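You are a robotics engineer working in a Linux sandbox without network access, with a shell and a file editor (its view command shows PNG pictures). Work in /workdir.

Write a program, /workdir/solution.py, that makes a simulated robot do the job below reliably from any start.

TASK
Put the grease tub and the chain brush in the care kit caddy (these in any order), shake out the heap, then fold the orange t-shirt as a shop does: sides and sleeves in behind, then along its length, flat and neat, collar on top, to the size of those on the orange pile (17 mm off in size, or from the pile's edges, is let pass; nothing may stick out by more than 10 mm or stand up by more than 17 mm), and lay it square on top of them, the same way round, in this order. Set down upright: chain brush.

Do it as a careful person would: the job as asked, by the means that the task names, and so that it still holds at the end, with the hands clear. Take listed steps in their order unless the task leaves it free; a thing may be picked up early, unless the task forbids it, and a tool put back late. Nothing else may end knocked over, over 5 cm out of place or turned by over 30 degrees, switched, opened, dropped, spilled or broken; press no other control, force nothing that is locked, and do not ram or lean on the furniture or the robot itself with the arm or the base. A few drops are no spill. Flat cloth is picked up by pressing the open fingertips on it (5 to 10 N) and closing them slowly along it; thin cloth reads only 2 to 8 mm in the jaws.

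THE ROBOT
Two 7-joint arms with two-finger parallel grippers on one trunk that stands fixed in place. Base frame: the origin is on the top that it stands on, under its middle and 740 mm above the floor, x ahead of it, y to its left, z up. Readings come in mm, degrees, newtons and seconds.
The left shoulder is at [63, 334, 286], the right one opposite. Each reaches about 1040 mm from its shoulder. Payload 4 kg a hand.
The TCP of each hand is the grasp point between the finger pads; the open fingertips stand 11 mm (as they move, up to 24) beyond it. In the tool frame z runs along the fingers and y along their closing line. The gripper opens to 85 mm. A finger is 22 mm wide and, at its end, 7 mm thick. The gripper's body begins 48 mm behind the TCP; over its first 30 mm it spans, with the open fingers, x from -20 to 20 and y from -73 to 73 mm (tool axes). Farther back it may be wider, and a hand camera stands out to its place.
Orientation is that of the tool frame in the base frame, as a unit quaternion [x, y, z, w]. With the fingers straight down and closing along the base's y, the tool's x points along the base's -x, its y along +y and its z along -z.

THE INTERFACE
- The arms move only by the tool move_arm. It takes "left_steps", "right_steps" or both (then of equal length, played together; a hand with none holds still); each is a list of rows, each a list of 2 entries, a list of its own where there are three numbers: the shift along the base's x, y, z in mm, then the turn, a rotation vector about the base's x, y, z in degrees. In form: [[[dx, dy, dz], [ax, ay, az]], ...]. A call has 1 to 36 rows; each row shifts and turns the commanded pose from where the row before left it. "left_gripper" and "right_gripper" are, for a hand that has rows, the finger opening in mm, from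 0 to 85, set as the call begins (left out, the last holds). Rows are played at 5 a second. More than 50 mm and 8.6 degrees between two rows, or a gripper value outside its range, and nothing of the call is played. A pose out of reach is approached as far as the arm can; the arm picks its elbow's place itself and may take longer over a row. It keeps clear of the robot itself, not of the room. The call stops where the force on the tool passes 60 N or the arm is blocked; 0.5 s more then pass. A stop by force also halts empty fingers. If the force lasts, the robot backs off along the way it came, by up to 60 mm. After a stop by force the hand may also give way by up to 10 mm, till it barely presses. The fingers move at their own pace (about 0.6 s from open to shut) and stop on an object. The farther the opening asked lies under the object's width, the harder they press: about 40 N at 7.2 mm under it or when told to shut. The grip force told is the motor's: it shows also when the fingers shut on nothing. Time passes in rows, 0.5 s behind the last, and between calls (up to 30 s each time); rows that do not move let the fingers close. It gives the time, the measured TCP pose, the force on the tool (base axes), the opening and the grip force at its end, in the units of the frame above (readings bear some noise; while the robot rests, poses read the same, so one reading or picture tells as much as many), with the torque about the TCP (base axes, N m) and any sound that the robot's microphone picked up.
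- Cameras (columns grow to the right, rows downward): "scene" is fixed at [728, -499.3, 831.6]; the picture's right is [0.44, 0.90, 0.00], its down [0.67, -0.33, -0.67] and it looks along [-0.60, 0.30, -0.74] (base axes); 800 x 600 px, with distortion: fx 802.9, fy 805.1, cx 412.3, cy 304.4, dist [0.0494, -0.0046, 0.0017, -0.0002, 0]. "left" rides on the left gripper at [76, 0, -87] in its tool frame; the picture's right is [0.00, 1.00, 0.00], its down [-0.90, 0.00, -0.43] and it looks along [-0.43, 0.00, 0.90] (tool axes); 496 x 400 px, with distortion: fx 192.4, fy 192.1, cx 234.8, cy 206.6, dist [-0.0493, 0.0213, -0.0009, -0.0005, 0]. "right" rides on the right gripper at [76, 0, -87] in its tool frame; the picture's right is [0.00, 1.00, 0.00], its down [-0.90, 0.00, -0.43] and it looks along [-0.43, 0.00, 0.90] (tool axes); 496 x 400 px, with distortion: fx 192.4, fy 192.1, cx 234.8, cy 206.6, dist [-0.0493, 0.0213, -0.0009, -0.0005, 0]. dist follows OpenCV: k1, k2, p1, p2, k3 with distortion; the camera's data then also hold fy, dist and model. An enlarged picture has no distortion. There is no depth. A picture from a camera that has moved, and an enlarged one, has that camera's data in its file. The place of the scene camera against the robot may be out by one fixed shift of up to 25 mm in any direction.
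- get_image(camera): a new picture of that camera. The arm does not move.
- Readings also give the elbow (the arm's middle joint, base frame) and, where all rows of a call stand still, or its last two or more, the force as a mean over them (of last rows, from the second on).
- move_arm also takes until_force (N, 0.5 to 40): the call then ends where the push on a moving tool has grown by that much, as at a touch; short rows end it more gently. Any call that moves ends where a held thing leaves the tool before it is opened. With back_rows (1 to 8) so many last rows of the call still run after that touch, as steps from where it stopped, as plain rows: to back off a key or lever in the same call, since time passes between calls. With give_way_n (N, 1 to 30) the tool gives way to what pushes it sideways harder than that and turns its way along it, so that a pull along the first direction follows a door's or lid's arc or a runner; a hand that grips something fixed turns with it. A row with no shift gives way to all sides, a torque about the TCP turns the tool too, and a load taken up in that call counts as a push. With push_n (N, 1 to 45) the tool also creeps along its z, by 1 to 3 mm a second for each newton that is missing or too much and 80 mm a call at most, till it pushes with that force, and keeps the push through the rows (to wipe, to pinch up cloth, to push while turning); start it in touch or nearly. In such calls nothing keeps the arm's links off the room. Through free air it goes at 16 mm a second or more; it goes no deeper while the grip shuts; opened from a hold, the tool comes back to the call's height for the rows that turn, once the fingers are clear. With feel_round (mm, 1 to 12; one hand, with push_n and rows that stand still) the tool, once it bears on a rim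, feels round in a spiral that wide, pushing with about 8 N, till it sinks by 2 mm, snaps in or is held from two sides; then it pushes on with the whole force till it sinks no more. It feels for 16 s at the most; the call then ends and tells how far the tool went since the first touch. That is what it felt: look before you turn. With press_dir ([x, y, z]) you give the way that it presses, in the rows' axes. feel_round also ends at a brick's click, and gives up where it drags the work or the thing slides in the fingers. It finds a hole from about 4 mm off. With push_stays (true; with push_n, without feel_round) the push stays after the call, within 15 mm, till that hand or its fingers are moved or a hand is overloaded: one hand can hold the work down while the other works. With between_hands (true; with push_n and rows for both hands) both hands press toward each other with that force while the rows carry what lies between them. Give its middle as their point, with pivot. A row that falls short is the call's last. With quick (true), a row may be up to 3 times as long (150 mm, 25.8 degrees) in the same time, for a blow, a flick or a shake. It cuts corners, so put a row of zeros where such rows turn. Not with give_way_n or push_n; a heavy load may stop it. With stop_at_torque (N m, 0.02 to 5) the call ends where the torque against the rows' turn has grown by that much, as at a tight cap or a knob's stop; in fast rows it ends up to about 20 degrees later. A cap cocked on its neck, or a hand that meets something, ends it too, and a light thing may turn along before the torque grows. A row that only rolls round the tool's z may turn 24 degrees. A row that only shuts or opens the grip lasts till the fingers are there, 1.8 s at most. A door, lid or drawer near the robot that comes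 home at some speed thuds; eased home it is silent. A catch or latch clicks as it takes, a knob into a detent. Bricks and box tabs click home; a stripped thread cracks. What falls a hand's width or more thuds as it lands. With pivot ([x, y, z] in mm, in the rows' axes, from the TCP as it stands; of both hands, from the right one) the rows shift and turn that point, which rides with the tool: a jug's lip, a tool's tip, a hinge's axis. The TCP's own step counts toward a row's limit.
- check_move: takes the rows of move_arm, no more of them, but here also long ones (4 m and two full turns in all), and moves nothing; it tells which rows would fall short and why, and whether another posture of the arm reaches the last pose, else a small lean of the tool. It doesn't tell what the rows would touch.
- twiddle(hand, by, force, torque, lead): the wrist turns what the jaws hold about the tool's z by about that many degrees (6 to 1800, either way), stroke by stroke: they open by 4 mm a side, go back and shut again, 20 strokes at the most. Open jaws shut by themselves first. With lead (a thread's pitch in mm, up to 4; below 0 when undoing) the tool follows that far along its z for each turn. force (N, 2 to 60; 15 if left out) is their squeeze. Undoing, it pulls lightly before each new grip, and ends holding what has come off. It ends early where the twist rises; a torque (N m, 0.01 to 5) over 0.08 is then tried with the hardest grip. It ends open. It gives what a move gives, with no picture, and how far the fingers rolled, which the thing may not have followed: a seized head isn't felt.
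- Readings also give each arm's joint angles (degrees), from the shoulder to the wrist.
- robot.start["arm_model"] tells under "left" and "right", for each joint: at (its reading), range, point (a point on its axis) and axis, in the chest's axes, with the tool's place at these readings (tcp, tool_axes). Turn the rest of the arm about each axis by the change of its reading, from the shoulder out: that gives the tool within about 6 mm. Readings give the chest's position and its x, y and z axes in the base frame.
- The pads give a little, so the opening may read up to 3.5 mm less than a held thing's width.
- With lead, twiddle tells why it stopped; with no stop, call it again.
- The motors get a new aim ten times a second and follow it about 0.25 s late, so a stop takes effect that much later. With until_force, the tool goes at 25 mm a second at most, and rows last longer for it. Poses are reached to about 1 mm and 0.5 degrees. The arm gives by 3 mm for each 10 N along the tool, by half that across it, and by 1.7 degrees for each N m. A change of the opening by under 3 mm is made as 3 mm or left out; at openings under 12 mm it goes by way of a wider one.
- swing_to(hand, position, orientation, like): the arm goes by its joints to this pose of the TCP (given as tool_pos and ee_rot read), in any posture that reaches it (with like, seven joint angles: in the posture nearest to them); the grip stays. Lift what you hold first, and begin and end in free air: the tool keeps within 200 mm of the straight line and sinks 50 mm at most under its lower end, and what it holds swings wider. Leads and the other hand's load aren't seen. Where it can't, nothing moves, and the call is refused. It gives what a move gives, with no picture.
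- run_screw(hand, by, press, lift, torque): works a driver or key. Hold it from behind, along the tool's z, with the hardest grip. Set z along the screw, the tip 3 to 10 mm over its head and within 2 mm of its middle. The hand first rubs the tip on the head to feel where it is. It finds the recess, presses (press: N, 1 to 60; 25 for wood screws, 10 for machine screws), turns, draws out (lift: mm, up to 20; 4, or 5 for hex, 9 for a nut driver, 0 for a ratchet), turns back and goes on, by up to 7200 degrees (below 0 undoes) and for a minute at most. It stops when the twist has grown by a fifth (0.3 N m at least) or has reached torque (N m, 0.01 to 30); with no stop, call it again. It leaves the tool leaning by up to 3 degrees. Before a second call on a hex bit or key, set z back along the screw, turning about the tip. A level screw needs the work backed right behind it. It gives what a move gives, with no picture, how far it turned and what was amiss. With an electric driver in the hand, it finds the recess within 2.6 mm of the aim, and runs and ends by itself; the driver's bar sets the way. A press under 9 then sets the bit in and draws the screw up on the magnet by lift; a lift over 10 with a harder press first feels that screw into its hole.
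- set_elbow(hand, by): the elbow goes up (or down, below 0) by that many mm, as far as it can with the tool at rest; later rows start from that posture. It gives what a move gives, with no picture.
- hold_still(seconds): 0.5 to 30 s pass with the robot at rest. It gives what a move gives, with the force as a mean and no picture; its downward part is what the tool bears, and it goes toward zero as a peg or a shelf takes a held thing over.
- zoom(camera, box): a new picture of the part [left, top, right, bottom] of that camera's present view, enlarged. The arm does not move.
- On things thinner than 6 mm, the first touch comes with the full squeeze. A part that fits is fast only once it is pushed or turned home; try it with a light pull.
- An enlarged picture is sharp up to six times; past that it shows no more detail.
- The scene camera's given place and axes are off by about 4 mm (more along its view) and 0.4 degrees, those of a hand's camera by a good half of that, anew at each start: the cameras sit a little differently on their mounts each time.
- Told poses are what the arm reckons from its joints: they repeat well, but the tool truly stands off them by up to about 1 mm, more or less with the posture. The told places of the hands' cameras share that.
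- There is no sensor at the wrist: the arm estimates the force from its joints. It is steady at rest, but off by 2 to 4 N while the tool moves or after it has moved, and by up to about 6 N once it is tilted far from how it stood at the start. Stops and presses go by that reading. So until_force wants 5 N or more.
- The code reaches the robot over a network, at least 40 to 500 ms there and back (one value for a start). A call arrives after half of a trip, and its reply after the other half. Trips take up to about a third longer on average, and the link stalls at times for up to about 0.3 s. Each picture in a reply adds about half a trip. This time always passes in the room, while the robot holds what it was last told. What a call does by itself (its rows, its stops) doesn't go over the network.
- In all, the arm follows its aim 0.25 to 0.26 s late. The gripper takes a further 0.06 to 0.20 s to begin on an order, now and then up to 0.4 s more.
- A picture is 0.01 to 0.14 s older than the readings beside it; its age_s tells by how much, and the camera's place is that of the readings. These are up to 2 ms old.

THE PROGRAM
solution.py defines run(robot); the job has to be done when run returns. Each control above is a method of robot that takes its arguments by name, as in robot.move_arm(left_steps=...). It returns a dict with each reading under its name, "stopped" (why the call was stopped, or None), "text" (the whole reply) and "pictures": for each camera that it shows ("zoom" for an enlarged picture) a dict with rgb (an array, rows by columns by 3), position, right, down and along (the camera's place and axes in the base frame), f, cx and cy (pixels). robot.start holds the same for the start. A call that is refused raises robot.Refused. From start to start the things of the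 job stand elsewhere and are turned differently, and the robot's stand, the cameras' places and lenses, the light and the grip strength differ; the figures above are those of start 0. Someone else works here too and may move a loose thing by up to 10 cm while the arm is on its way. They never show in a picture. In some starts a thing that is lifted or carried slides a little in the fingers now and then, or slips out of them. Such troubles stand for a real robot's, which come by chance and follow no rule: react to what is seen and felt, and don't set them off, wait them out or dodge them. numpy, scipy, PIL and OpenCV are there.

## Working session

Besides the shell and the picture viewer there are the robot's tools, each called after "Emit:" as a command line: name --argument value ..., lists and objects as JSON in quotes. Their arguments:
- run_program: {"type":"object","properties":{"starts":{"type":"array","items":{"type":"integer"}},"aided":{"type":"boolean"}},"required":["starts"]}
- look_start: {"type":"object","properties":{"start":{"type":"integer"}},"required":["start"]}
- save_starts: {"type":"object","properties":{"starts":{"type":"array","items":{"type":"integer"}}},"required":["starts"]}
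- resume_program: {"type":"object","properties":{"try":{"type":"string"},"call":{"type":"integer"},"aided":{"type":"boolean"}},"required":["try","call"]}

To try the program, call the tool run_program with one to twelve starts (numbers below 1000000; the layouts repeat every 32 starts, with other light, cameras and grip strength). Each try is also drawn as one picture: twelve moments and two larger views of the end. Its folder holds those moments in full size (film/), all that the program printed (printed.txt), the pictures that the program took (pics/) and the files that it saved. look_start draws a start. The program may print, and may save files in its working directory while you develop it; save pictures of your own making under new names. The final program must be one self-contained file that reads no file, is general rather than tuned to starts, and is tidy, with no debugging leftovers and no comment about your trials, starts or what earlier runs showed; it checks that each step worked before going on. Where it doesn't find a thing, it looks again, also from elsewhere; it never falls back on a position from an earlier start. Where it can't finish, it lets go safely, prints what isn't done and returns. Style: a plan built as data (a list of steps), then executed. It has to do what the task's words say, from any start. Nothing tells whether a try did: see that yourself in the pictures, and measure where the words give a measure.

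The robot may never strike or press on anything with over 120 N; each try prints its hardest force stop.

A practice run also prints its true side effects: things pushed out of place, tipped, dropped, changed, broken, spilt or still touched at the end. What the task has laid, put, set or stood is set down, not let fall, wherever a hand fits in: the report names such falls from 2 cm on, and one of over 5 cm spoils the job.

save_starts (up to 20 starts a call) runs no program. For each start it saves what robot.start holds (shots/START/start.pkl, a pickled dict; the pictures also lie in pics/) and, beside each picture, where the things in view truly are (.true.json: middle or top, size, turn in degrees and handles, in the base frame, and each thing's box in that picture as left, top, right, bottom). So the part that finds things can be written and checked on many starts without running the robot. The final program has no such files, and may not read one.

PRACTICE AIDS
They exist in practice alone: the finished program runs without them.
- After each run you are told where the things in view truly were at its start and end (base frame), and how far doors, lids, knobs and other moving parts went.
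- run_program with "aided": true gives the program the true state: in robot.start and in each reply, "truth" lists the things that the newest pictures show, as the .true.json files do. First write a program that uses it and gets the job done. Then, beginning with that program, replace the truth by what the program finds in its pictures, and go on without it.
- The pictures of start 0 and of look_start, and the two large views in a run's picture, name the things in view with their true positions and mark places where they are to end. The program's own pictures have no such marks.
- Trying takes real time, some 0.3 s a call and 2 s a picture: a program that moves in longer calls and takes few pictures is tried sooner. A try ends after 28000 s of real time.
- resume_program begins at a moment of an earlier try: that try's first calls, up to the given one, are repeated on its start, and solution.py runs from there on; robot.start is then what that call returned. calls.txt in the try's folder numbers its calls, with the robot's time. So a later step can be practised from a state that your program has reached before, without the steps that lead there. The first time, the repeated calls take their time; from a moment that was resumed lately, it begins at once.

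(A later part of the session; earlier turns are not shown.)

View /workdir/v/a.png

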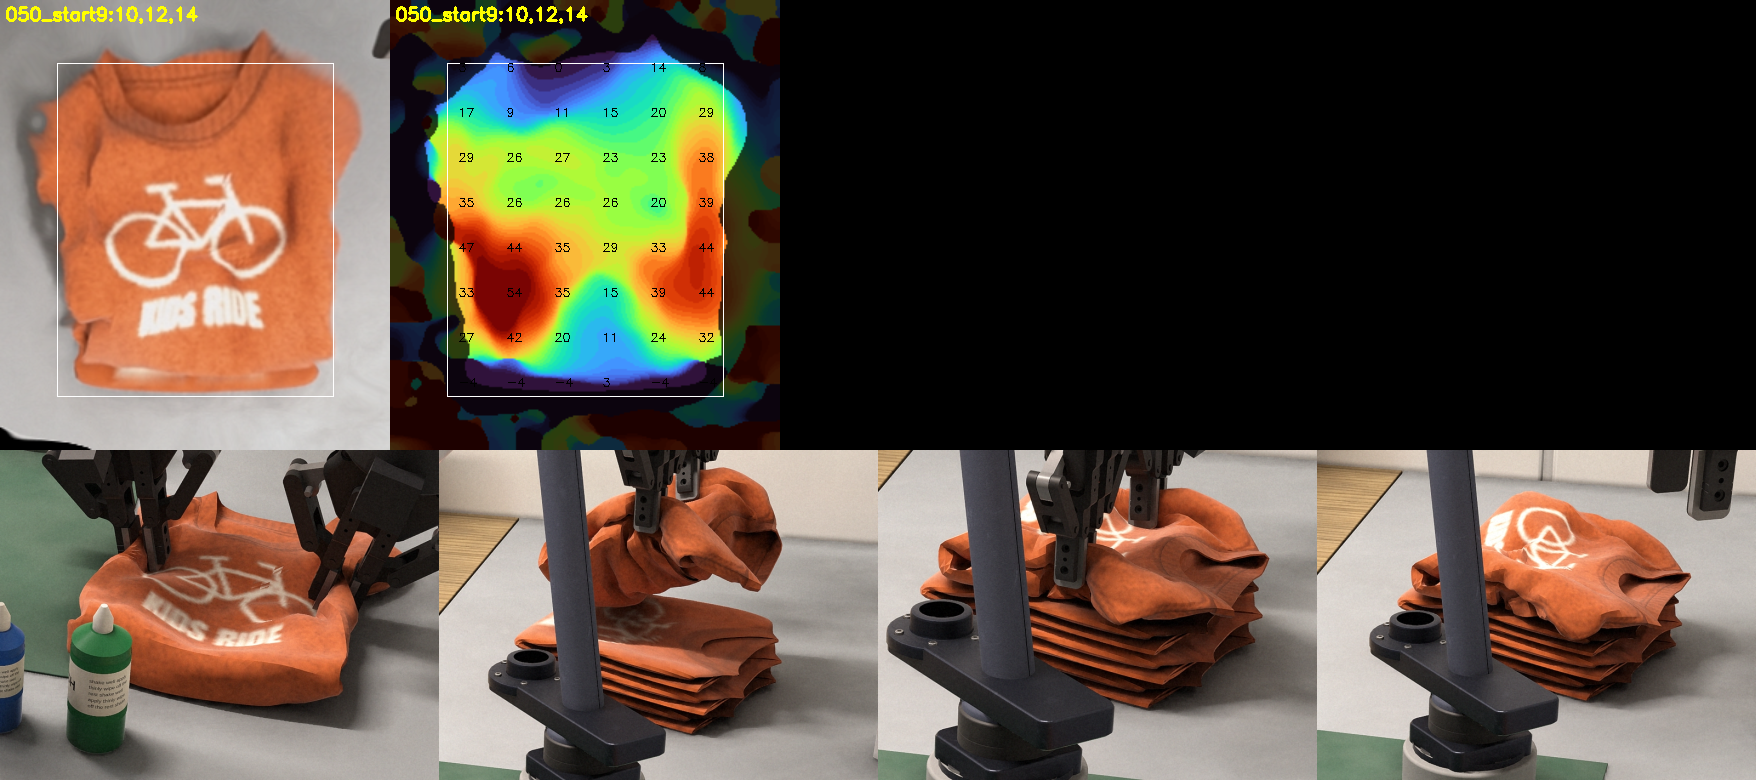

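```bash
cd /workdir && ls && wc -l src/*.py && cat build.sh && cat src/a_geometry.py src/b_arms.py
```

```text
big.py
build.sh
col.py
dev.py
ex.py
ex10.py
ex11.py
ex12.py
ex13.py
ex14.py
ex15.py
ex16.py
ex17.py
ex18.py
ex19.py
ex2.py
ex20.py
ex21.py
ex22.py
ex23.py
ex24.py
ex25.py
ex3.py
ex4.py
ex5.py
ex6.py
ex7.py
ex8.py
ex9.py
ex_open.py
ex_unfold.py
exc.py
exlib.py
fake.py
fr.py
frs.py
geo.py
go.sh
hang.py
hm.py
hm2.py
ik.py
lib.py
lib0.py
log.txt
look.sh
mkstate.py
mont.py
old_i_pile_H.py
pics
pics.py
piles.pkl
piles.py
piles2.py
piles_true.py
pilev.py
plus.py
post.py
runs
shots
show.py
solution.py
src
stages.py
start0
states_.py
t1.py
t2.py
t3.py
t4.py
t5.py
t6.py
t7.py
t8.py
t9.py
tops.py
two.sh
v
  226 src/a_geometry.py
  233 src/b_arms.py
  155 src/c_vision.py
  102 src/d_handling.py
   49 src/e_shirt.py
  222 src/f_kit.py
  130 src/g_spread.py
  105 src/h_fold.py
  137 src/i_pile.py
   49 src/y_plan.py
   99 src/z_dev.py
 1507 total
#!/bin/bash
cd /workdir; cat src/[a-y]_*.py src/z_dev.py "$@" > solution.py; python3 -c "import ast;ast.parse(open('solution.py').read())"; date
import cv2
import numpy as np
from scipy import ndimage
from scipy.optimize import least_squares
from scipy.spatial.transform import Rotation

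# ---------------------------------------------------------------------------------------------
# Geometry. Work is done in the bench frame: u along the wall, v toward the wall, z up (mm).
# A hand's pose is [u, v, z, yaw, lean u, lean v]: the place of its shut fingertips, the direction
# of its camera's side, and the tilt (degrees) toward which its fingers point.
# ---------------------------------------------------------------------------------------------
BENCH = Rotation.from_euler("z", -45, degrees=True).as_matrix()
WALL = 450.0
HANDS = ("left", "right")
FOOT = {"left": (BENCH.T @ [60, 330, 0])[:2], "right": (BENCH.T @ [60, -330, 0])[:2]}
SHOULDER_Z, UPPER_ARM, FOREARM, WRIST_TO_TIP, TCP_TO_TIP = 286.0, 421.0, 314.0, 334.0, 24.0
POST = np.array([[0, 0, 0, 0, 0, 35, 48], [-78, -78, 118, 44, 44, 102, 30], [-6, -6, 120, -150, -150, 940, 20]], float)


class Trouble(Exception):
    """A step did not go as planned."""


def other(hand):
    return "right" if hand == "left" else "left"


def norm(a):
    return np.linalg.norm(a, axis=-1)


def unit(a):
    a = np.asarray(a, float)
    return a / np.maximum(norm(a), 1e-9)[..., None]


def heading(d):
    return np.degrees(np.arctan2(d[1], d[0]))


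def toward(angle):
    return np.array([np.cos(np.radians(angle)), np.sin(np.radians(angle))])


def left_of(d):
    return np.array([-d[1], d[0]])


def wrap(angle):
    return (angle + 180) % 360 - 180


def moved(q, by=(0, 0), up=0.0):
    shifted = np.array(q, float)
    shifted[:3] += [by[0], by[1], up]
    return shifted


def tool_axes(q):
    """The tool's axes (as columns) in the bench frame, for one pose or many."""
    q = np.asarray(q, float)
    zero = np.zeros_like(q[..., 0])
    tilt = Rotation.from_rotvec(np.stack([q[..., 5], -q[..., 4], zero], -1), degrees=True)
    turn = Rotation.from_rotvec(np.stack([zero, zero, q[..., 3]], -1), degrees=True)
    return (tilt * turn).as_matrix() * [1, -1, -1]


def pose_from_reading(position, quaternion):
    axes = BENCH.T @ Rotation.from_quat(quaternion).as_matrix()
    lean = unit(axes[:2, 2]) * np.degrees(np.arccos(np.clip(-axes[2, 2], -1, 1)))
    upright = Rotation.from_rotvec([-lean[1], lean[0], 0], degrees=True).as_matrix() @ axes
    return np.array([*(BENCH.T @ position + TCP_TO_TIP * axes[:, 2]), heading(upright[:, 0]), *lean])


def in_range(hand, xy, yaw):
    """The same direction, counted so that the wrist's end stop is not crossed."""
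    outward = heading(np.asarray(xy[:2]) - FOOT[hand])
    return outward + wrap(yaw - outward)


def upright_rod(xy, height, radius):
    """An obstacle, given like all others by two ends and a radius."""
    return [xy[0], xy[1], 0, xy[0], xy[1], max(height - 0.6 * radius, 1), radius]


class Chain:
    """An arm's joints: tells how the elbow will swing while the tool follows a path."""

    def __init__(self, hand, model):
        chest = np.array([0, 0, SHOULDER_Z])
        self.hand = hand
        self.zero = np.array(model["at"])
        self.points = (np.array(model["point"]) + chest) @ BENCH
        self.axes = unit(model["axis"]) @ BENCH
        self.tool = BENCH.T @ np.array(model["tool_axes"]).T
        self.tip = (np.array(model["tcp"]) + chest) @ BENCH + TCP_TO_TIP * self.tool[:, 2]

    def place(self, joints):
        turns = Rotation.from_rotvec(self.axes * (joints - self.zero)[:, None], degrees=True).as_matrix()
        turned, shift, points, axes = np.eye(3), np.zeros(3), [], []
        for point, axis, turn in zip(self.points, self.axes, turns):
            points.append(turned @ point + shift)
            axes.append(turned @ axis)
            shift = shift + turned @ (point - turn @ point)
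            turned = turned @ turn
        return turned @ self.tip + shift, turned @ self.tool, np.array(points), np.array(axes)

    def swivel(self, joints):
        """The elbow's angle from upright, about the line from the shoulder to the wrist."""
        points = self.place(joints)[2]
        line, elbow = unit(points[5] - points[1]), points[3] - points[1]
        upward = unit([0, 0, 1] - line * line[2])
        return np.arctan2(elbow @ np.cross(upward, line), elbow @ upward)

    def jacobian(self, joints):
        tip, _, points, axes = self.place(joints)
        return np.vstack([np.cross(axes, tip - points).T / 1000, axes.T])

    def nearer(self, joints, q, free=1.0):
        """Joint angles that bring the tool nearer to a pose, with the least change."""
        tip, tool = self.place(joints)[:2]
        jacobian = self.jacobian(joints) * free
        error = [*(q[:3] - tip) / 1000, *Rotation.from_matrix(tool_axes(q) @ tool.T).as_rotvec()]
        return joints + np.degrees(jacobian.T @ np.linalg.solve(jacobian @ jacobian.T + 1e-5 * np.eye(6), error))

    def follow(self, joints, start, poses):
        """The joint angles at each pose of a path."""
        result = []
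        for before, after in zip([start, *poses], poses):
            for q in np.linspace(before, after, 4)[1:]:
                joints = self.nearer(joints, q)
            result.append(joints)
        return np.array(result)

    def posture(self, q, swivel=0.0):
        """The joint angles for a pose, with the elbow so many degrees to the side of the arm's line."""
        wrist = q[:3] - WRIST_TO_TIP * tool_axes(q)[:, 2] - [*FOOT[self.hand], SHOULDER_Z]
        span, outward, sense = norm(wrist), heading(wrist), -1 if self.hand == "left" else 1
        bend = np.degrees(np.arccos(np.clip((span ** 2 - UPPER_ARM ** 2 - FOREARM ** 2) / (2 * UPPER_ARM * FOREARM), -1, 1)))
        lift = np.degrees(np.arccos(wrist[2] / span)) - heading([UPPER_ARM, 0] + FOREARM * toward(bend))
        turn = sense * (outward - 45)
        reached = np.clip(turn, -165, 165)
        joints = np.array([reached, lift, reached - turn, bend, 0, 180 - lift - bend, sense * (q[3] - outward)])
        for _ in range(5):
            joints = self.nearer(joints, q, np.arange(7) != 2)
        for _ in range(40):
            lack = np.radians(swivel) - self.swivel(joints)
            if abs(lack) < 0.01:
                break
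            idle = np.linalg.svd(self.jacobian(joints))[2][-1]
            rate = self.swivel(joints + idle) - self.swivel(joints)
            joints = self.nearer(joints + np.clip(lack / rate, -8, 8) * idle, q)
        return self.nearer(joints, q)


def hand_balls(opening):
    """Balls [x, y, z, radius] that cover a hand, in tool axes from its fingertips."""
    half = opening / 2
    balls = [[x, side * y, z, radius] for side in (1, -1) for x, y, z, radius in
             ((6, half + 3, -6, 6), (-6, half + 3, -6, 6), (0, half + 3, -24, 12), (0, half + 10, -46, 17))]
    balls += [[0, side * (0.3 * half + 40), -86, 21] for side in (1, -1)]
    balls += [[0, 0, -99, 40], [0, 0, -144, 45], [0, 0, -199, 45], [0, 0, -264, 45], [0, 0, -334, 58],
              [76, 0, -121, 20], [65, 28, -194, 24], [65, -28, -194, 24], [-52, 0, -134, 24]]
    return np.array(balls, float)


def arm_balls(hand, q, opening, swivel):
    """Balls [poses, balls, 4] that cover hand and arm, and the room that the joints have left."""
    q = np.atleast_2d(q)
    axes, own = tool_axes(q), hand_balls(opening)
    centres = q[:, None, :3] + np.einsum("nij,bj->nbi", axes, own[:, :3])
    shoulder = np.array([*FOOT[hand], SHOULDER_Z])
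    wrist = q[:, :3] - WRIST_TO_TIP * axes[:, :, 2]
    span, line = norm(wrist - shoulder), unit(wrist - shoulder)
    along = np.clip((UPPER_ARM ** 2 - FOREARM ** 2 + span ** 2) / (2 * span), 0, UPPER_ARM)
    upward = unit([0, 0, 1] - line * line[:, 2:])
    swivel = np.reshape(swivel, (-1, 1))
    outward = np.cos(swivel) * upward + np.sin(swivel) * np.cross(upward, line)
    elbow = shoulder + line * along[:, None] + outward * np.sqrt(UPPER_ARM ** 2 - along ** 2)[:, None]
    share = np.array([0.25, 0.5, 0.75, 1.0])[None, :, None]
    forearm = wrist[:, None] + share * (elbow - wrist)[:, None]
    upper = shoulder + (share - 0.25) * (elbow - shoulder)[:, None]
    centres = np.concatenate([centres, forearm, upper], 1)
    radii = np.broadcast_to(np.concatenate([own[:, 3], [45, 45, 48, 64, 66, 50, 50, 52]])[:, None], (*centres.shape[:2], 1))
    bend = np.degrees(np.arccos(np.clip(np.sum(unit(wrist - elbow) * axes[:, :, 2], 1), -1, 1)))
    offset = wrist[:, :2] - FOOT[hand]
    twist = np.abs(q[:, 3] - heading(offset.T))
    slack = np.min([span - 238, 732 - span, norm(offset) - 130, 3 * (117 - bend), 3 * (175 - twist)], 0)
    return np.concatenate([centres, radii], 2), slack


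def gap_to_rods(balls, rods):
    gap = np.full(len(balls), np.inf)
    for rod in rods:
        offset, along = balls[..., :3] - rod[:3], rod[3:6] - rod[:3]
        nearest = np.clip(offset @ along / (along @ along), 0, 1)[..., None] * along
        gap = np.minimum(gap, (norm(offset - nearest) - balls[..., 3]).min(1) - rod[6])
    return gap


def gap_between(balls, others):
    a, b = balls[..., :3], others[..., :3]
    squares = np.sum(a * a, -1)[..., None] + np.sum(b * b, -1)[..., None, :] - 2 * a @ np.swapaxes(b, -1, -2)
    return (np.sqrt(np.maximum(squares, 0)) - balls[..., 3:] - others[..., None, :, 3]).min((-1, -2))


def clearances(hand, q, opening, swivel, things, other_arm):
    """How far each pose keeps the arm from its limits and from all that it could touch."""
    balls, slack = arm_balls(hand, q, opening, swivel)
    gripper = balls[:, :len(hand_balls(opening))]
    column = np.array([upright_rod(FOOT[hand], 290, 50)])
    return {"joints": slack,
            "wall": (WALL - balls[..., 1] - balls[..., 3]).min(1),
            "bench": (gripper[:, 8:, 2] - gripper[:, 8:, 3]).min(1),
            "post": gap_to_rods(balls, POST),
            "itself": np.minimum(gap_to_rods(gripper, column), gap_between(gripper, balls[:, -4:])),
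            "things": gap_to_rods(gripper, things),
            "other arm": gap_between(balls, other_arm)}


def block_rods(centre, angle, size, height):
    """Rods that fill a flat block whose length points along the angle."""
    along, radius = toward(angle), height / 2
    ends = [centre + side * (size[1] / 2 - 0.6 * radius) * along for side in (1, -1)]
    offsets = np.linspace(-1, 1, 5) * (size[0] / 2 - 0.6 * radius)
    return [[*(ends[0] + k * left_of(along)), radius, *(ends[1] + k * left_of(along)), radius, radius + 3] for k in offsets]


# ---------------------------------------------------------------------------------------------
# Motion. A stop is [u, v, z, yaw]; the lean that keeps the arm clear is worked out here.
# ---------------------------------------------------------------------------------------------
LEANS = np.array([[0.0, 0.0]] + [tilt * toward(a) for tilt in (4, 8, 13, 18, 24, 30, 37, 45, 54)
                                 for a in np.arange(0, 360, 15 if tilt > 10 else 30)])
LEAN_CHANGE = norm(LEANS[:, None] - LEANS)
MARGINS = {"joints": 24, "wall": 11, "bench": 14, "post": 15, "itself": 24, "things": 12, "other arm": 20}
STEP, TURN, SWIVEL_PLAY = 46.0, 8.4, 12.0


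def with_leans(stop):
    return np.column_stack([np.tile(stop[:4], (len(LEANS), 1)), LEANS])


class Arms:
    """Moves both hands and keeps the newest readings."""

    def __init__(self, robot):
        self.robot = robot
        self.reading = dict(robot.start)
        self.chain = {hand: Chain(hand, robot.start["arm_model"][hand]) for hand in HANDS}
        self.things = np.zeros((0, 7))
        self.aim = {}
        for hand in HANDS:
            q = self.measured(hand)
            expected = heading(q[:2] - FOOT[hand]) + self.joints(hand)[6] * (-1 if hand == "left" else 1)
            q[3] = expected + wrap(q[3] - expected)
            self.aim[hand] = q

    def measured(self, hand):
        q = pose_from_reading(self.reading[hand + "_tool_pos"], self.reading[hand + "_ee_rot"])
        if hand in self.aim:
            q[3] = self.aim[hand][3] + wrap(q[3] - self.aim[hand][3])
        return q

    def joints(self, hand):
        return np.array(self.reading[hand + "_joint angles"], float)

    def gap(self, hand):
        return self.reading[hand + "_finger_gap"]

    def force(self, hand):
        return BENCH.T @ self.reading[hand + "_force"]

    def plan(self, stops, opening=None, cant=None, spacing=2 * STEP, elbows=None):
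        """Poses through the stops, with the least lean that keeps both arms clear. cant is the lean
        along the closing line that the last pose should have. elbows gives the swivel that will be set."""
        count = max(len(places) for places in stops.values())
        paths = {hand: [self.aim[hand][:4]] for hand in HANDS}
        for i in range(count):
            goals = {hand: stops[hand][min(i, len(stops[hand]) - 1)] if hand in stops else paths[hand][0] for hand in HANDS}
            moves = [np.array(goals[hand], float) - paths[hand][-1] for hand in HANDS]
            parts = int(np.ceil(max(max(norm(d[:3]) / spacing, abs(d[3]) / (3.8 * TURN), 1) for d in moves)))
            for hand in HANDS:
                paths[hand] += list(np.linspace(paths[hand][-1], goals[hand], parts + 1)[1:])
        count = len(paths["left"]) - 1
        poses = {hand: np.column_stack([paths[hand][1:], np.tile(self.aim[hand][4:] * (hand not in stops), (count, 1))])
                 for hand in HANDS}
        swivel = {hand: np.full(count, self.chain[hand].swivel(self.joints(hand))) for hand in HANDS}
        width = {hand: max(self.gap(hand), (opening or 0) * (hand in stops)) for hand in HANDS}
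        if elbows:
            swivel.update({hand: np.radians(elbows(hand, poses[hand])) for hand in stops})
        for _ in range(2):
            for hand in stops:
                neighbour = arm_balls(other(hand), poses[other(hand)], width[other(hand)], swivel[other(hand)])[0]
                poses[hand] = self.lean_along(hand, poses[hand], width[hand], swivel[hand], neighbour, cant)
                if not elbows:
                    swivel[hand] = self.drift(hand, poses[hand])
        return {hand: poses[hand] for hand in stops}

    def drift(self, hand, poses):
        """The swivel that the elbow will take by itself at each pose of a path."""
        chain = self.chain[hand]
        return np.array([chain.swivel(angles) for angles in chain.follow(self.joints(hand), self.aim[hand], poses)])

    def strain(self, hand, poses, opening, swivel, neighbour):
        """What speaks against each of some poses: its lean, and all that it comes too near to."""
        room = clearances(hand, poses, opening, swivel, self.things, neighbour)
        lack = np.array([np.maximum(1 - room[name] / margin, 0) for name, margin in MARGINS.items()])
        return 0.5 * norm(poses[:, 4:]) + np.sum(15 * lack + 70 * lack ** 2, 0)

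    def other_arm(self, hand):
        hand = other(hand)
        return arm_balls(hand, self.aim[hand], self.gap(hand), self.chain[hand].swivel(self.joints(hand)))[0][0]

    def lean_along(self, hand, poses, opening, swivel, neighbour, cant):
        """The cheapest sequence of leans along a path."""
        change = 0.4 * LEAN_CHANGE + 0.02 * LEAN_CHANGE ** 2
        first = norm(LEANS - self.aim[hand][4:])
        total, choices = 0.4 * first + 0.02 * first ** 2, []
        for i, q in enumerate(poses):
            cost = self.strain(hand, with_leans(q), opening, swivel[i], neighbour[i])
            if cant is not None and i == len(poses) - 1:
                cost += 3 * np.abs(LEANS @ left_of(toward(q[3])) - cant) + 0.5 * norm(LEANS)
            if i:
                choices.append(np.argmin(total + change, 1))
                total = np.min(total + change, 1)
            total = total + cost
        picked = [np.argmin(total)]
        for choice in reversed(choices):
            picked.append(choice[picked[-1]])
        return np.column_stack([poses[:, :4], LEANS[picked[::-1]]])

    def sound_part(self, paths):
        """How many poses of the paths can be followed before an elbow has strayed too far."""
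        count = len(next(iter(paths.values())))
        for hand, poses in paths.items():
            swivel = self.drift(hand, poses)
            room = [clearances(hand, poses, 0, angle, self.things, self.other_arm(hand)) for angle in (swivel, 0)]
            strays = np.abs(swivel) > np.radians(35)
            for name in ("wall", "post"):
                strays |= room[0][name] < np.minimum(room[1][name] - 7, 14)
            count = min([count, *np.nonzero(strays)[0]])
        return count

    def travel(self, stops, step=STEP, grip=None):
        """Takes one hand or both through their stops, and sets the elbows right where they stray."""
        stops = {hand: np.atleast_2d(np.array(places, float)) for hand, places in stops.items()}
        paths = self.plan(stops, grip, spacing=2 * step)
        count = self.sound_part(paths)
        while count < len(next(iter(paths.values()))):
            if count:
                self.go({hand: path[:count] for hand, path in paths.items()}, step=step, grip=grip)
            for hand in paths:
                self.untwist(hand, 3)
            paths = self.plan({hand: path[count:, :4] for hand, path in paths.items()}, grip, spacing=2.1 * step)
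            count = max(self.sound_part(paths), 1)
        self.go(paths, step=step, grip=grip)

    def steer(self, stops, elbows, step=STEP, spacing=45, cant=None):
        """Takes the hands through their stops, and keeps each elbow's swivel just under what a function tells."""
        paths = self.plan(stops, cant=cant, spacing=spacing, elbows=elbows)
        while len(next(iter(paths.values()))):
            count = 36
            for hand, path in paths.items():
                wanted = elbows(hand, path) - SWIVEL_PLAY
                if np.any(np.abs(np.degrees(self.drift(hand, path[:2])) - wanted[:2]) > SWIVEL_PLAY):
                    self.set_elbow(hand, wanted[:2].mean())
                strays = np.abs(np.degrees(self.drift(hand, path)) - wanted) > SWIVEL_PLAY
                count = max(min([count, *np.nonzero(strays)[0]]), 2)
            self.go({hand: path[:count] for hand, path in paths.items()}, step=step)
            paths = {hand: path[count:] for hand, path in paths.items()}

    def set_elbow(self, hand, swivel):
        """Raises or lowers an elbow to a swivel, with the tool at rest."""
        chain = self.chain[hand]
        now, then = (chain.place(joints)[2][3, 2] for joints in (self.joints(hand), chain.posture(self.aim[hand], swivel)))
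        joints = self.joints(hand) #DEV
        reply = self.robot.set_elbow(hand=hand, by=float(then - now + 10 * np.sign(then - now)))
        self.reading.update(reply)
        DEV["calls"] = DEV.get("calls", 0) + 1; log("#%d elbow" % DEV["calls"], hand, "by %.0f" % (then - now), "sw %.0f -> %.0f want %.0f" % (np.degrees(chain.swivel(joints)), np.degrees(chain.swivel(self.joints(hand))), swivel), self.joints(hand).round(), self.reading["time_s"], np.round(self.measured(hand) - self.aim[hand], 1), reply["stopped"] or "", [l for l in reply["text"].split("\n") if not l.startswith(("left_", "right_", "time_s", "chest", "left joints", "right joints"))]) #DEV
        if reply["stopped"]:
            raise Trouble(reply["stopped"])

    def cut(self, paths, step):
        """Cuts the hands' paths into poses that lie one row apart."""
        poses = {hand: [self.aim[hand].copy()] for hand in paths}
        for hand in paths:
            if self.aim[hand][2] > 30 and not 0.5 < self.gap(hand) < 15:
                poses[hand][0][:3] += np.clip(self.measured(hand)[:3] - self.aim[hand][:3], -1.5, 1.5)
        for i in range(max(len(path) for path in paths.values())):
            goals = {hand: path[min(i, len(path) - 1)] for hand, path in paths.items()}
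            length = step[i] if np.ndim(step) else step
            moves = [goals[hand] - poses[hand][-1] for hand in paths]
            count = max(max(norm(d[:3]) / length, 1.02 * norm(d[3:]) / TURN, 1) for d in moves)
            for hand in paths:
                poses[hand] += list(np.linspace(poses[hand][-1], goals[hand], int(np.ceil(count - 0.01)) + 1)[1:])
        return {hand: np.array(chain) for hand, chain in poses.items()}

    def go(self, paths, step=STEP, grip=None, **options):
        """Takes the hands through their poses together. Tells whether a touch ended the move."""
        chains = self.cut({hand: np.atleast_2d(path) for hand, path in paths.items()}, step)
        count = len(next(iter(chains.values()))) - 1
        for first in range(0, count, 36):
            call = dict(options)
            for hand, chain in chains.items():
                part = chain[first:first + 37]
                axes = tool_axes(part)
                shifts = np.diff(part[:, :3] - TCP_TO_TIP * axes[:, :, 2], axis=0) @ BENCH.T
                turns = Rotation.from_matrix(BENCH @ axes[1:] @ np.swapaxes(BENCH @ axes[:-1], 1, 2))
                call[hand + "_steps"] = np.stack([shifts, turns.as_rotvec(degrees=True)], 1).tolist()
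                if grip is not None:
                    call[hand + "_gripper"] = float(grip)
                self.aim[hand] = part[-1].copy()
            before = {h: self.joints(h) for h in HANDS} #DEV
            reply = self.robot.move_arm(**call)
            self.reading.update(reply)
            trace_move(self, chains, first, reply, before, options) #DEV
            short = "out of reach" in reply["text"] and any(
                norm(self.measured(hand)[:3] - self.aim[hand][:3]) > 8 for hand in chains)
            if reply["stopped"] or short or "push_n" in options:
                for hand in chains:
                    self.aim[hand] = self.measured(hand)
                    self.aim[hand][2] -= 0.3 * max(self.force(hand)[2], 0)
            if reply["stopped"] and "as much as was asked" in reply["stopped"]:
                return True
            if reply["stopped"] and "left the tool" in reply["stopped"] and all(self.gap(hand) > 20 for hand in chains):
                rest = {hand: chain[np.argmin(norm(chain[:, :3] - self.aim[hand][:3])) + 1:] for hand, chain in chains.items()}
                return self.go({hand: [*part, chains[hand][-1]] for hand, part in rest.items()}, **options)
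            if reply["stopped"] or short:
                raise Trouble(reply["stopped"] or "a pose was out of reach")
        return False

    def grip(self, hands, opening, rows=2, **options):
        self.go({hand: [self.aim[hand]] * rows for hand in hands}, grip=opening, **options)

    def swing(self, hand, q, swivel=0.0):
        """Moves an arm by its joints to a pose in free air, and sets its elbow."""
        axes = BENCH @ tool_axes(q)
        joints = self.joints(hand) #DEV
        reply = self.robot.swing_to(hand=hand, position=(BENCH @ q[:3] - TCP_TO_TIP * axes[:, 2]).tolist(),
                                    orientation=Rotation.from_matrix(axes).as_quat().tolist(),
                                    like=self.chain[hand].posture(q, swivel).tolist())
        self.reading.update(reply)
        self.aim[hand] = np.array(q, float)
        DEV["calls"] = DEV.get("calls", 0) + 1; log("#%d swing" % DEV["calls"], hand, joints.round(), self.joints(hand).round(), self.reading["time_s"], np.round(self.measured(hand) - q, 1), reply["stopped"] or "", "gap", self.gap(hand)) #DEV
        self.aim[hand] = self.measured(hand)
        if reply["stopped"]:
            raise Trouble(reply["stopped"])

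    def untwist(self, hand, limit=15):
        if abs(np.degrees(self.chain[hand].swivel(self.joints(hand)))) > limit or abs(self.joints(hand)[2]) > 2 * limit:
            self.swing(hand, self.aim[hand])

    def look(self, camera, box=None):
        if box is None:
            reply = self.robot.get_image(camera=camera)
        else:
            reply = self.robot.zoom(camera=camera, box=[int(round(side)) for side in box])
        trace_picture(self, camera, box, reply) #DEV
        return View(reply["pictures"][camera if box is None else "zoom"])
```

```bash
cd /workdir && cat src/d_handling.py src/h_fold.py
```

```text
# ---------------------------------------------------------------------------------------------
# Looking at cloth and taking hold of it
# ---------------------------------------------------------------------------------------------
CAMERA_OUT, CAMERA_UP = 76.0, 111.0


def nearest_yaw(hand, xy, direction, near, turns=(0, 180)):
    """The yaw along a line that lies nearest to another one and within the wrist's range."""
    outward = heading(np.asarray(xy[:2]) - FOOT[hand])
    return min((in_range(hand, xy, direction + turn) for turn in turns),
               key=lambda yaw: abs(yaw - near) + 1000 * (abs(yaw - outward) > 155))


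def viewpoint(centre, height, yaw):
    """The stop at which a hand's camera stands over a place."""
    return [*(np.asarray(centre, float) + (0.08 * height - CAMERA_OUT) * toward(yaw)), height - CAMERA_UP, yaw]


def close_view(arms, camera, low, high, z):
    """An enlarged picture of a part of the bench."""
    corners = [[u, v, z] for u in (low[0], high[0]) for v in (low[1], high[1])]
    return arms.look(camera, arms.look(camera).box_round(corners))


def close_look(arms, camera, low, high, z=2.0):
    return close_view(arms, camera, low, high, z).plan(low, high, z)


def reach_down(arms, spots, opening, level=0.0):
    """Sets open fingertips on the cloth. A spot is [u, v, yaw]."""
    paths = arms.plan({hand: [[u, v, level + 55, yaw], [u, v, level, yaw]] for hand, (u, v, yaw) in spots.items()},
                      opening, cant=0)
    for hand, path in paths.items():
        last = moved(path[-1], up=11 * abs(np.sin(np.radians(path[-1][4:] @ toward(path[-1][3])))) - 0.5)
        paths[hand] = [*path[:-2], moved(last, up=50), moved(last, up=12), last]
    arms.go(paths, grip=opening, step=[STEP] * (len(paths[hand]) - 1) + [7])


def grazing(q, opening):
    """The pose at the height at which the lower fingertip just meets the bench."""
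    x, y, z = np.abs(tool_axes(q)[2])
    return moved(q, up=11 * x + (opening / 2 + 7) * y - 13 * (opening / 85) ** 2 * z - q[2])


def pinch(arms, spots, opening=40, level=0.0):
    """Pinches the cloth and tells whether each hand has it."""
    reach_down(arms, spots, opening, level)
    arms.grip(list(spots), 0)
    return all(holds_cloth(arms, hand) for hand in spots)


def take_edges(arms, spots, inward, opening=32, level=0.0):
    """Pinches the cloth's edge; a hand that has missed it tries again, farther in."""
    for depth in (0, 6, 13):
        missing = {hand: (*(spot[:2] + depth * inward[hand]), spot[2]) for hand, spot in spots.items()}
        if depth:
            missing = {hand: spot for hand, spot in missing.items() if not holds_cloth(arms, hand)}
        if pinch(arms, missing, opening, level):
            return
    raise Trouble("the cloth's edge could not be pinched")


def holds_cloth(arms, hand):
    return 1.0 < arms.gap(hand) < 20


def check_hold(arms, hands):
    if not all(holds_cloth(arms, hand) for hand in hands):
        raise Trouble("the cloth has slipped from the fingers")


def shake(arms, across, times=2):
    """Both hands flick the hanging cloth to and fro."""
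    swings = [(-50, 0), (50, -50)] * times + [(0, 0), (0, 0)]
    arms.go({hand: [moved(arms.aim[hand], out * across, up) for out, up in swings] for hand in HANDS}, step=149, quick=True)


def span(arms):
    return norm(arms.aim["right"][:3] - arms.aim["left"][:3])


def draw_taut(arms, most):
    """Moves the hands apart until the cloth between them is straight. Tells whether it is."""
    apart = unit(arms.aim["right"][:2] - arms.aim["left"][:2])
    ways = {"left": -apart, "right": apart}
    by = (most - span(arms)) / 2
    taut = arms.go({hand: moved(arms.aim[hand], by * way) for hand, way in ways.items()}, step=4, until_force=7)
    if taut:
        arms.go({hand: moved(arms.aim[hand], -2.5 * way) for hand, way in ways.items()})
    return taut


def pair(centre, angle, width, z, yaws):
    """Stops for both hands, side by side: angle is the direction from the left one to the right one."""
    return {hand: [*(np.asarray(centre) + side * width / 2 * toward(angle)), z, yaw]
            for hand, side, yaw in zip(HANDS, (-1, 1), yaws)}


def in_turn(*pairs):
    return {hand: [stops[hand] for stops in pairs] for hand in HANDS}


# ---------------------------------------------------------------------------------------------
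# Folding
# ---------------------------------------------------------------------------------------------
ARCH = np.array([[0.12, 0.45], [0.3, 0.85], [0.5, 1.0], [0.7, 0.8], [0.88, 0.3], [1.0, 0.0]])
SIDE_FOLD, LENGTH_FOLD, DRAG = 97.0, -235.0, 65.0


def cloth_points(job):
    """The places that the shirt covers, in its own frame."""
    plan, mask = job.sight
    return job.shirt.own(plan.grid[opened(mask, 3)])


def turn_over(arms, targets, heights):
    """Carries the pinched cloth over in an arch, to a stop for each hand."""
    stops = {}
    for hand, target in targets.items():
        start = arms.aim[hand][:4]
        stops[hand] = [moved(start + (target - start) * share, up=heights[hand] * rise) for share, rise in ARCH]
    arms.travel(stops, step=30)
    check_hold(arms, targets)


def fold_side(job, side):
    """Folds one side with its sleeve in over the back."""
    arms, shirt = job.arms, job.shirt
    own = cloth_points(job) * [side, 1]
    hem = np.percentile(own[(own[:, 0] > 120) & (own[:, 0] < 145), 1], 0.3)
    edge = own[abs(own[:, 1] - hem - 22) < 10, 0].max()
    upper = own[own[:, 1] > -175]
    reach = upper @ [1, 0.15]
    cuff = upper[reach > reach.max() - 3].mean(0)
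    grips = {"left": (edge - 6, hem + 18), "right": (cuff[0] - 7, cuff[1] - 4)}
    log("grips", side, np.round(list(grips.values())).tolist()) #DEV
    spots = {hand: (*shirt.place(side * x, y), shirt.angle) for hand, (x, y) in grips.items()}
    arms.travel({hand: [u, v, 130, yaw] for hand, (u, v, yaw) in spots.items()})
    take_edges(arms, spots, {hand: -side * shirt.across for hand in HANDS})
    grips["left"] = (HALF_BODY + 1, hem + 18)
    if cuff[0] > 205:
        grips["right"] = (233, -112)
    turn_over(arms, {hand: np.array([*shirt.place(side * (2 * SIDE_FOLD - x), y), level, shirt.angle])
                     for (hand, (x, y)), level in zip(grips.items(), (9, 12))},
              {"left": 45, "right": 0.7 * (grips["right"][0] - SIDE_FOLD)})
    arms.grip(HANDS, 30)
    survey(job)


def fold_length(job):
    """Folds the hem up to the shoulders."""
    arms, shirt = job.arms, job.shirt
    own = cloth_points(job)
    sides = np.percentile(own[own[:, 1] < -380, 0], [99.5, 0.5])
    grips = {hand: (x, own[abs(own[:, 0] - x) < 10, 1].min() + 4) for hand, x in zip(HANDS, sides + [-24, 24])}
    log("grips", np.round(list(grips.values())).tolist(), sides.round()) #DEV
    yaws = {"left": shirt.angle + 90, "right": shirt.angle + 270}
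    spots = {hand: (*shirt.place(x, y), yaws[hand]) for hand, (x, y) in grips.items()}
    arms.travel({"left": [[60, 330, 250, -20], [*spots["left"][:2], 100, yaws["left"]]],
                 "right": [[250, 80, 250, 130], [*spots["right"][:2], 100, yaws["right"]]]})
    take_edges(arms, spots, {hand: shirt.along for hand in HANDS}, 36)
    middle = np.percentile(own[abs(own[:, 1] + 100) < 50, 0], [0.5, 99.5]).mean()
    turn_over(arms, {hand: np.array([*shirt.place(x - sides.mean() + middle, 2 * LENGTH_FOLD - y), 18, yaws[hand]])
                     for hand, (x, y) in grips.items()}, {hand: 140 for hand in HANDS})
    arms.grip(HANDS, 30)
    arms.travel({"left": [moved(arms.aim["left"][:4], up=90), [*shirt.place(100, -200), 250, 0]],
                 "right": [moved(arms.aim["right"][:4], up=130), [380, 0, 260, 120]]})
    survey(job, -120, 400, 15)


def fold_collar_over(job):
    """Turns the upper half over onto the lower one, so that the chest lies on top."""
    arms, shirt = job.arms, job.shirt
    own = cloth_points(job)
    sides = np.percentile(own[abs(own[:, 1] + 55) < 12, 0], [99.5, 0.5])
    middle = np.percentile(own[own[:, 1] < -380, 0], [99.5, 0.5]).mean()
    hem = np.percentile(own[:, 1], 0.5)
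    grips = {hand: (x, own[abs(own[:, 0] - x) < 8, 1].max() - 6) for hand, x in zip(HANDS, sides + [-21, 21])}
    log("grips", np.round(list(grips.values())).tolist(), sides.round(), middle.round(), hem.round()) #DEV
    yaws = {"left": shirt.angle + 90, "right": shirt.angle + 270}
    spots = {hand: (*shirt.place(x, y), yaws[hand]) for hand, (x, y) in grips.items()}
    arms.travel({"left": [[230, 300, 250, -20], [*spots["left"][:2], 130, yaws["left"]]],
                 "right": [[330, 40, 250, 130], [*spots["right"][:2], 130, yaws["right"]]]}, grip=34)
    take_edges(arms, spots, {hand: -shirt.along for hand in HANDS}, 34, 1)
    top = hem + DRAG - 35

    def hands(share, z):
        return {hand: [*shirt.place(x + share * (middle - sides.mean()), y + share * (top - 2 * y)), z, yaws[hand]]
                for hand, (x, y) in grips.items()}

    arms.travel(in_turn(hands(0, 50), hands(0.02, 125), hands(0.2, 130), hands(0.5, 110)), step=30)
    shots(arms, 120, 160) #DEV
    arms.travel(in_turn(hands(0.75, 78), hands(0.9, 48), hands(1, 22)), step=30)
    check_hold(arms, HANDS)
    arms.grip(HANDS, 34)
    arms.travel(in_turn(hands(1.09, 20), hands(1.09, 70)), step=14)
    job.shirt = Frame(shirt.place(middle, top), shirt.angle + 180)
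    arms.travel({"left": [moved(arms.aim["left"][:4], up=60), [*shirt.place(100, -200), 250, 0]],
                 "right": [moved(arms.aim["right"][:4], up=90), [380, 0, 260, 120]]})


def pat(arms, hand, places, level, yaw):
    for u, v in places:
        arms.travel({hand: [u, v, level + 70, yaw]}, grip=22)
        arms.go({hand: [moved(arms.aim[hand], up=-64)] * 2 + [arms.aim[hand]]}, step=24)
```

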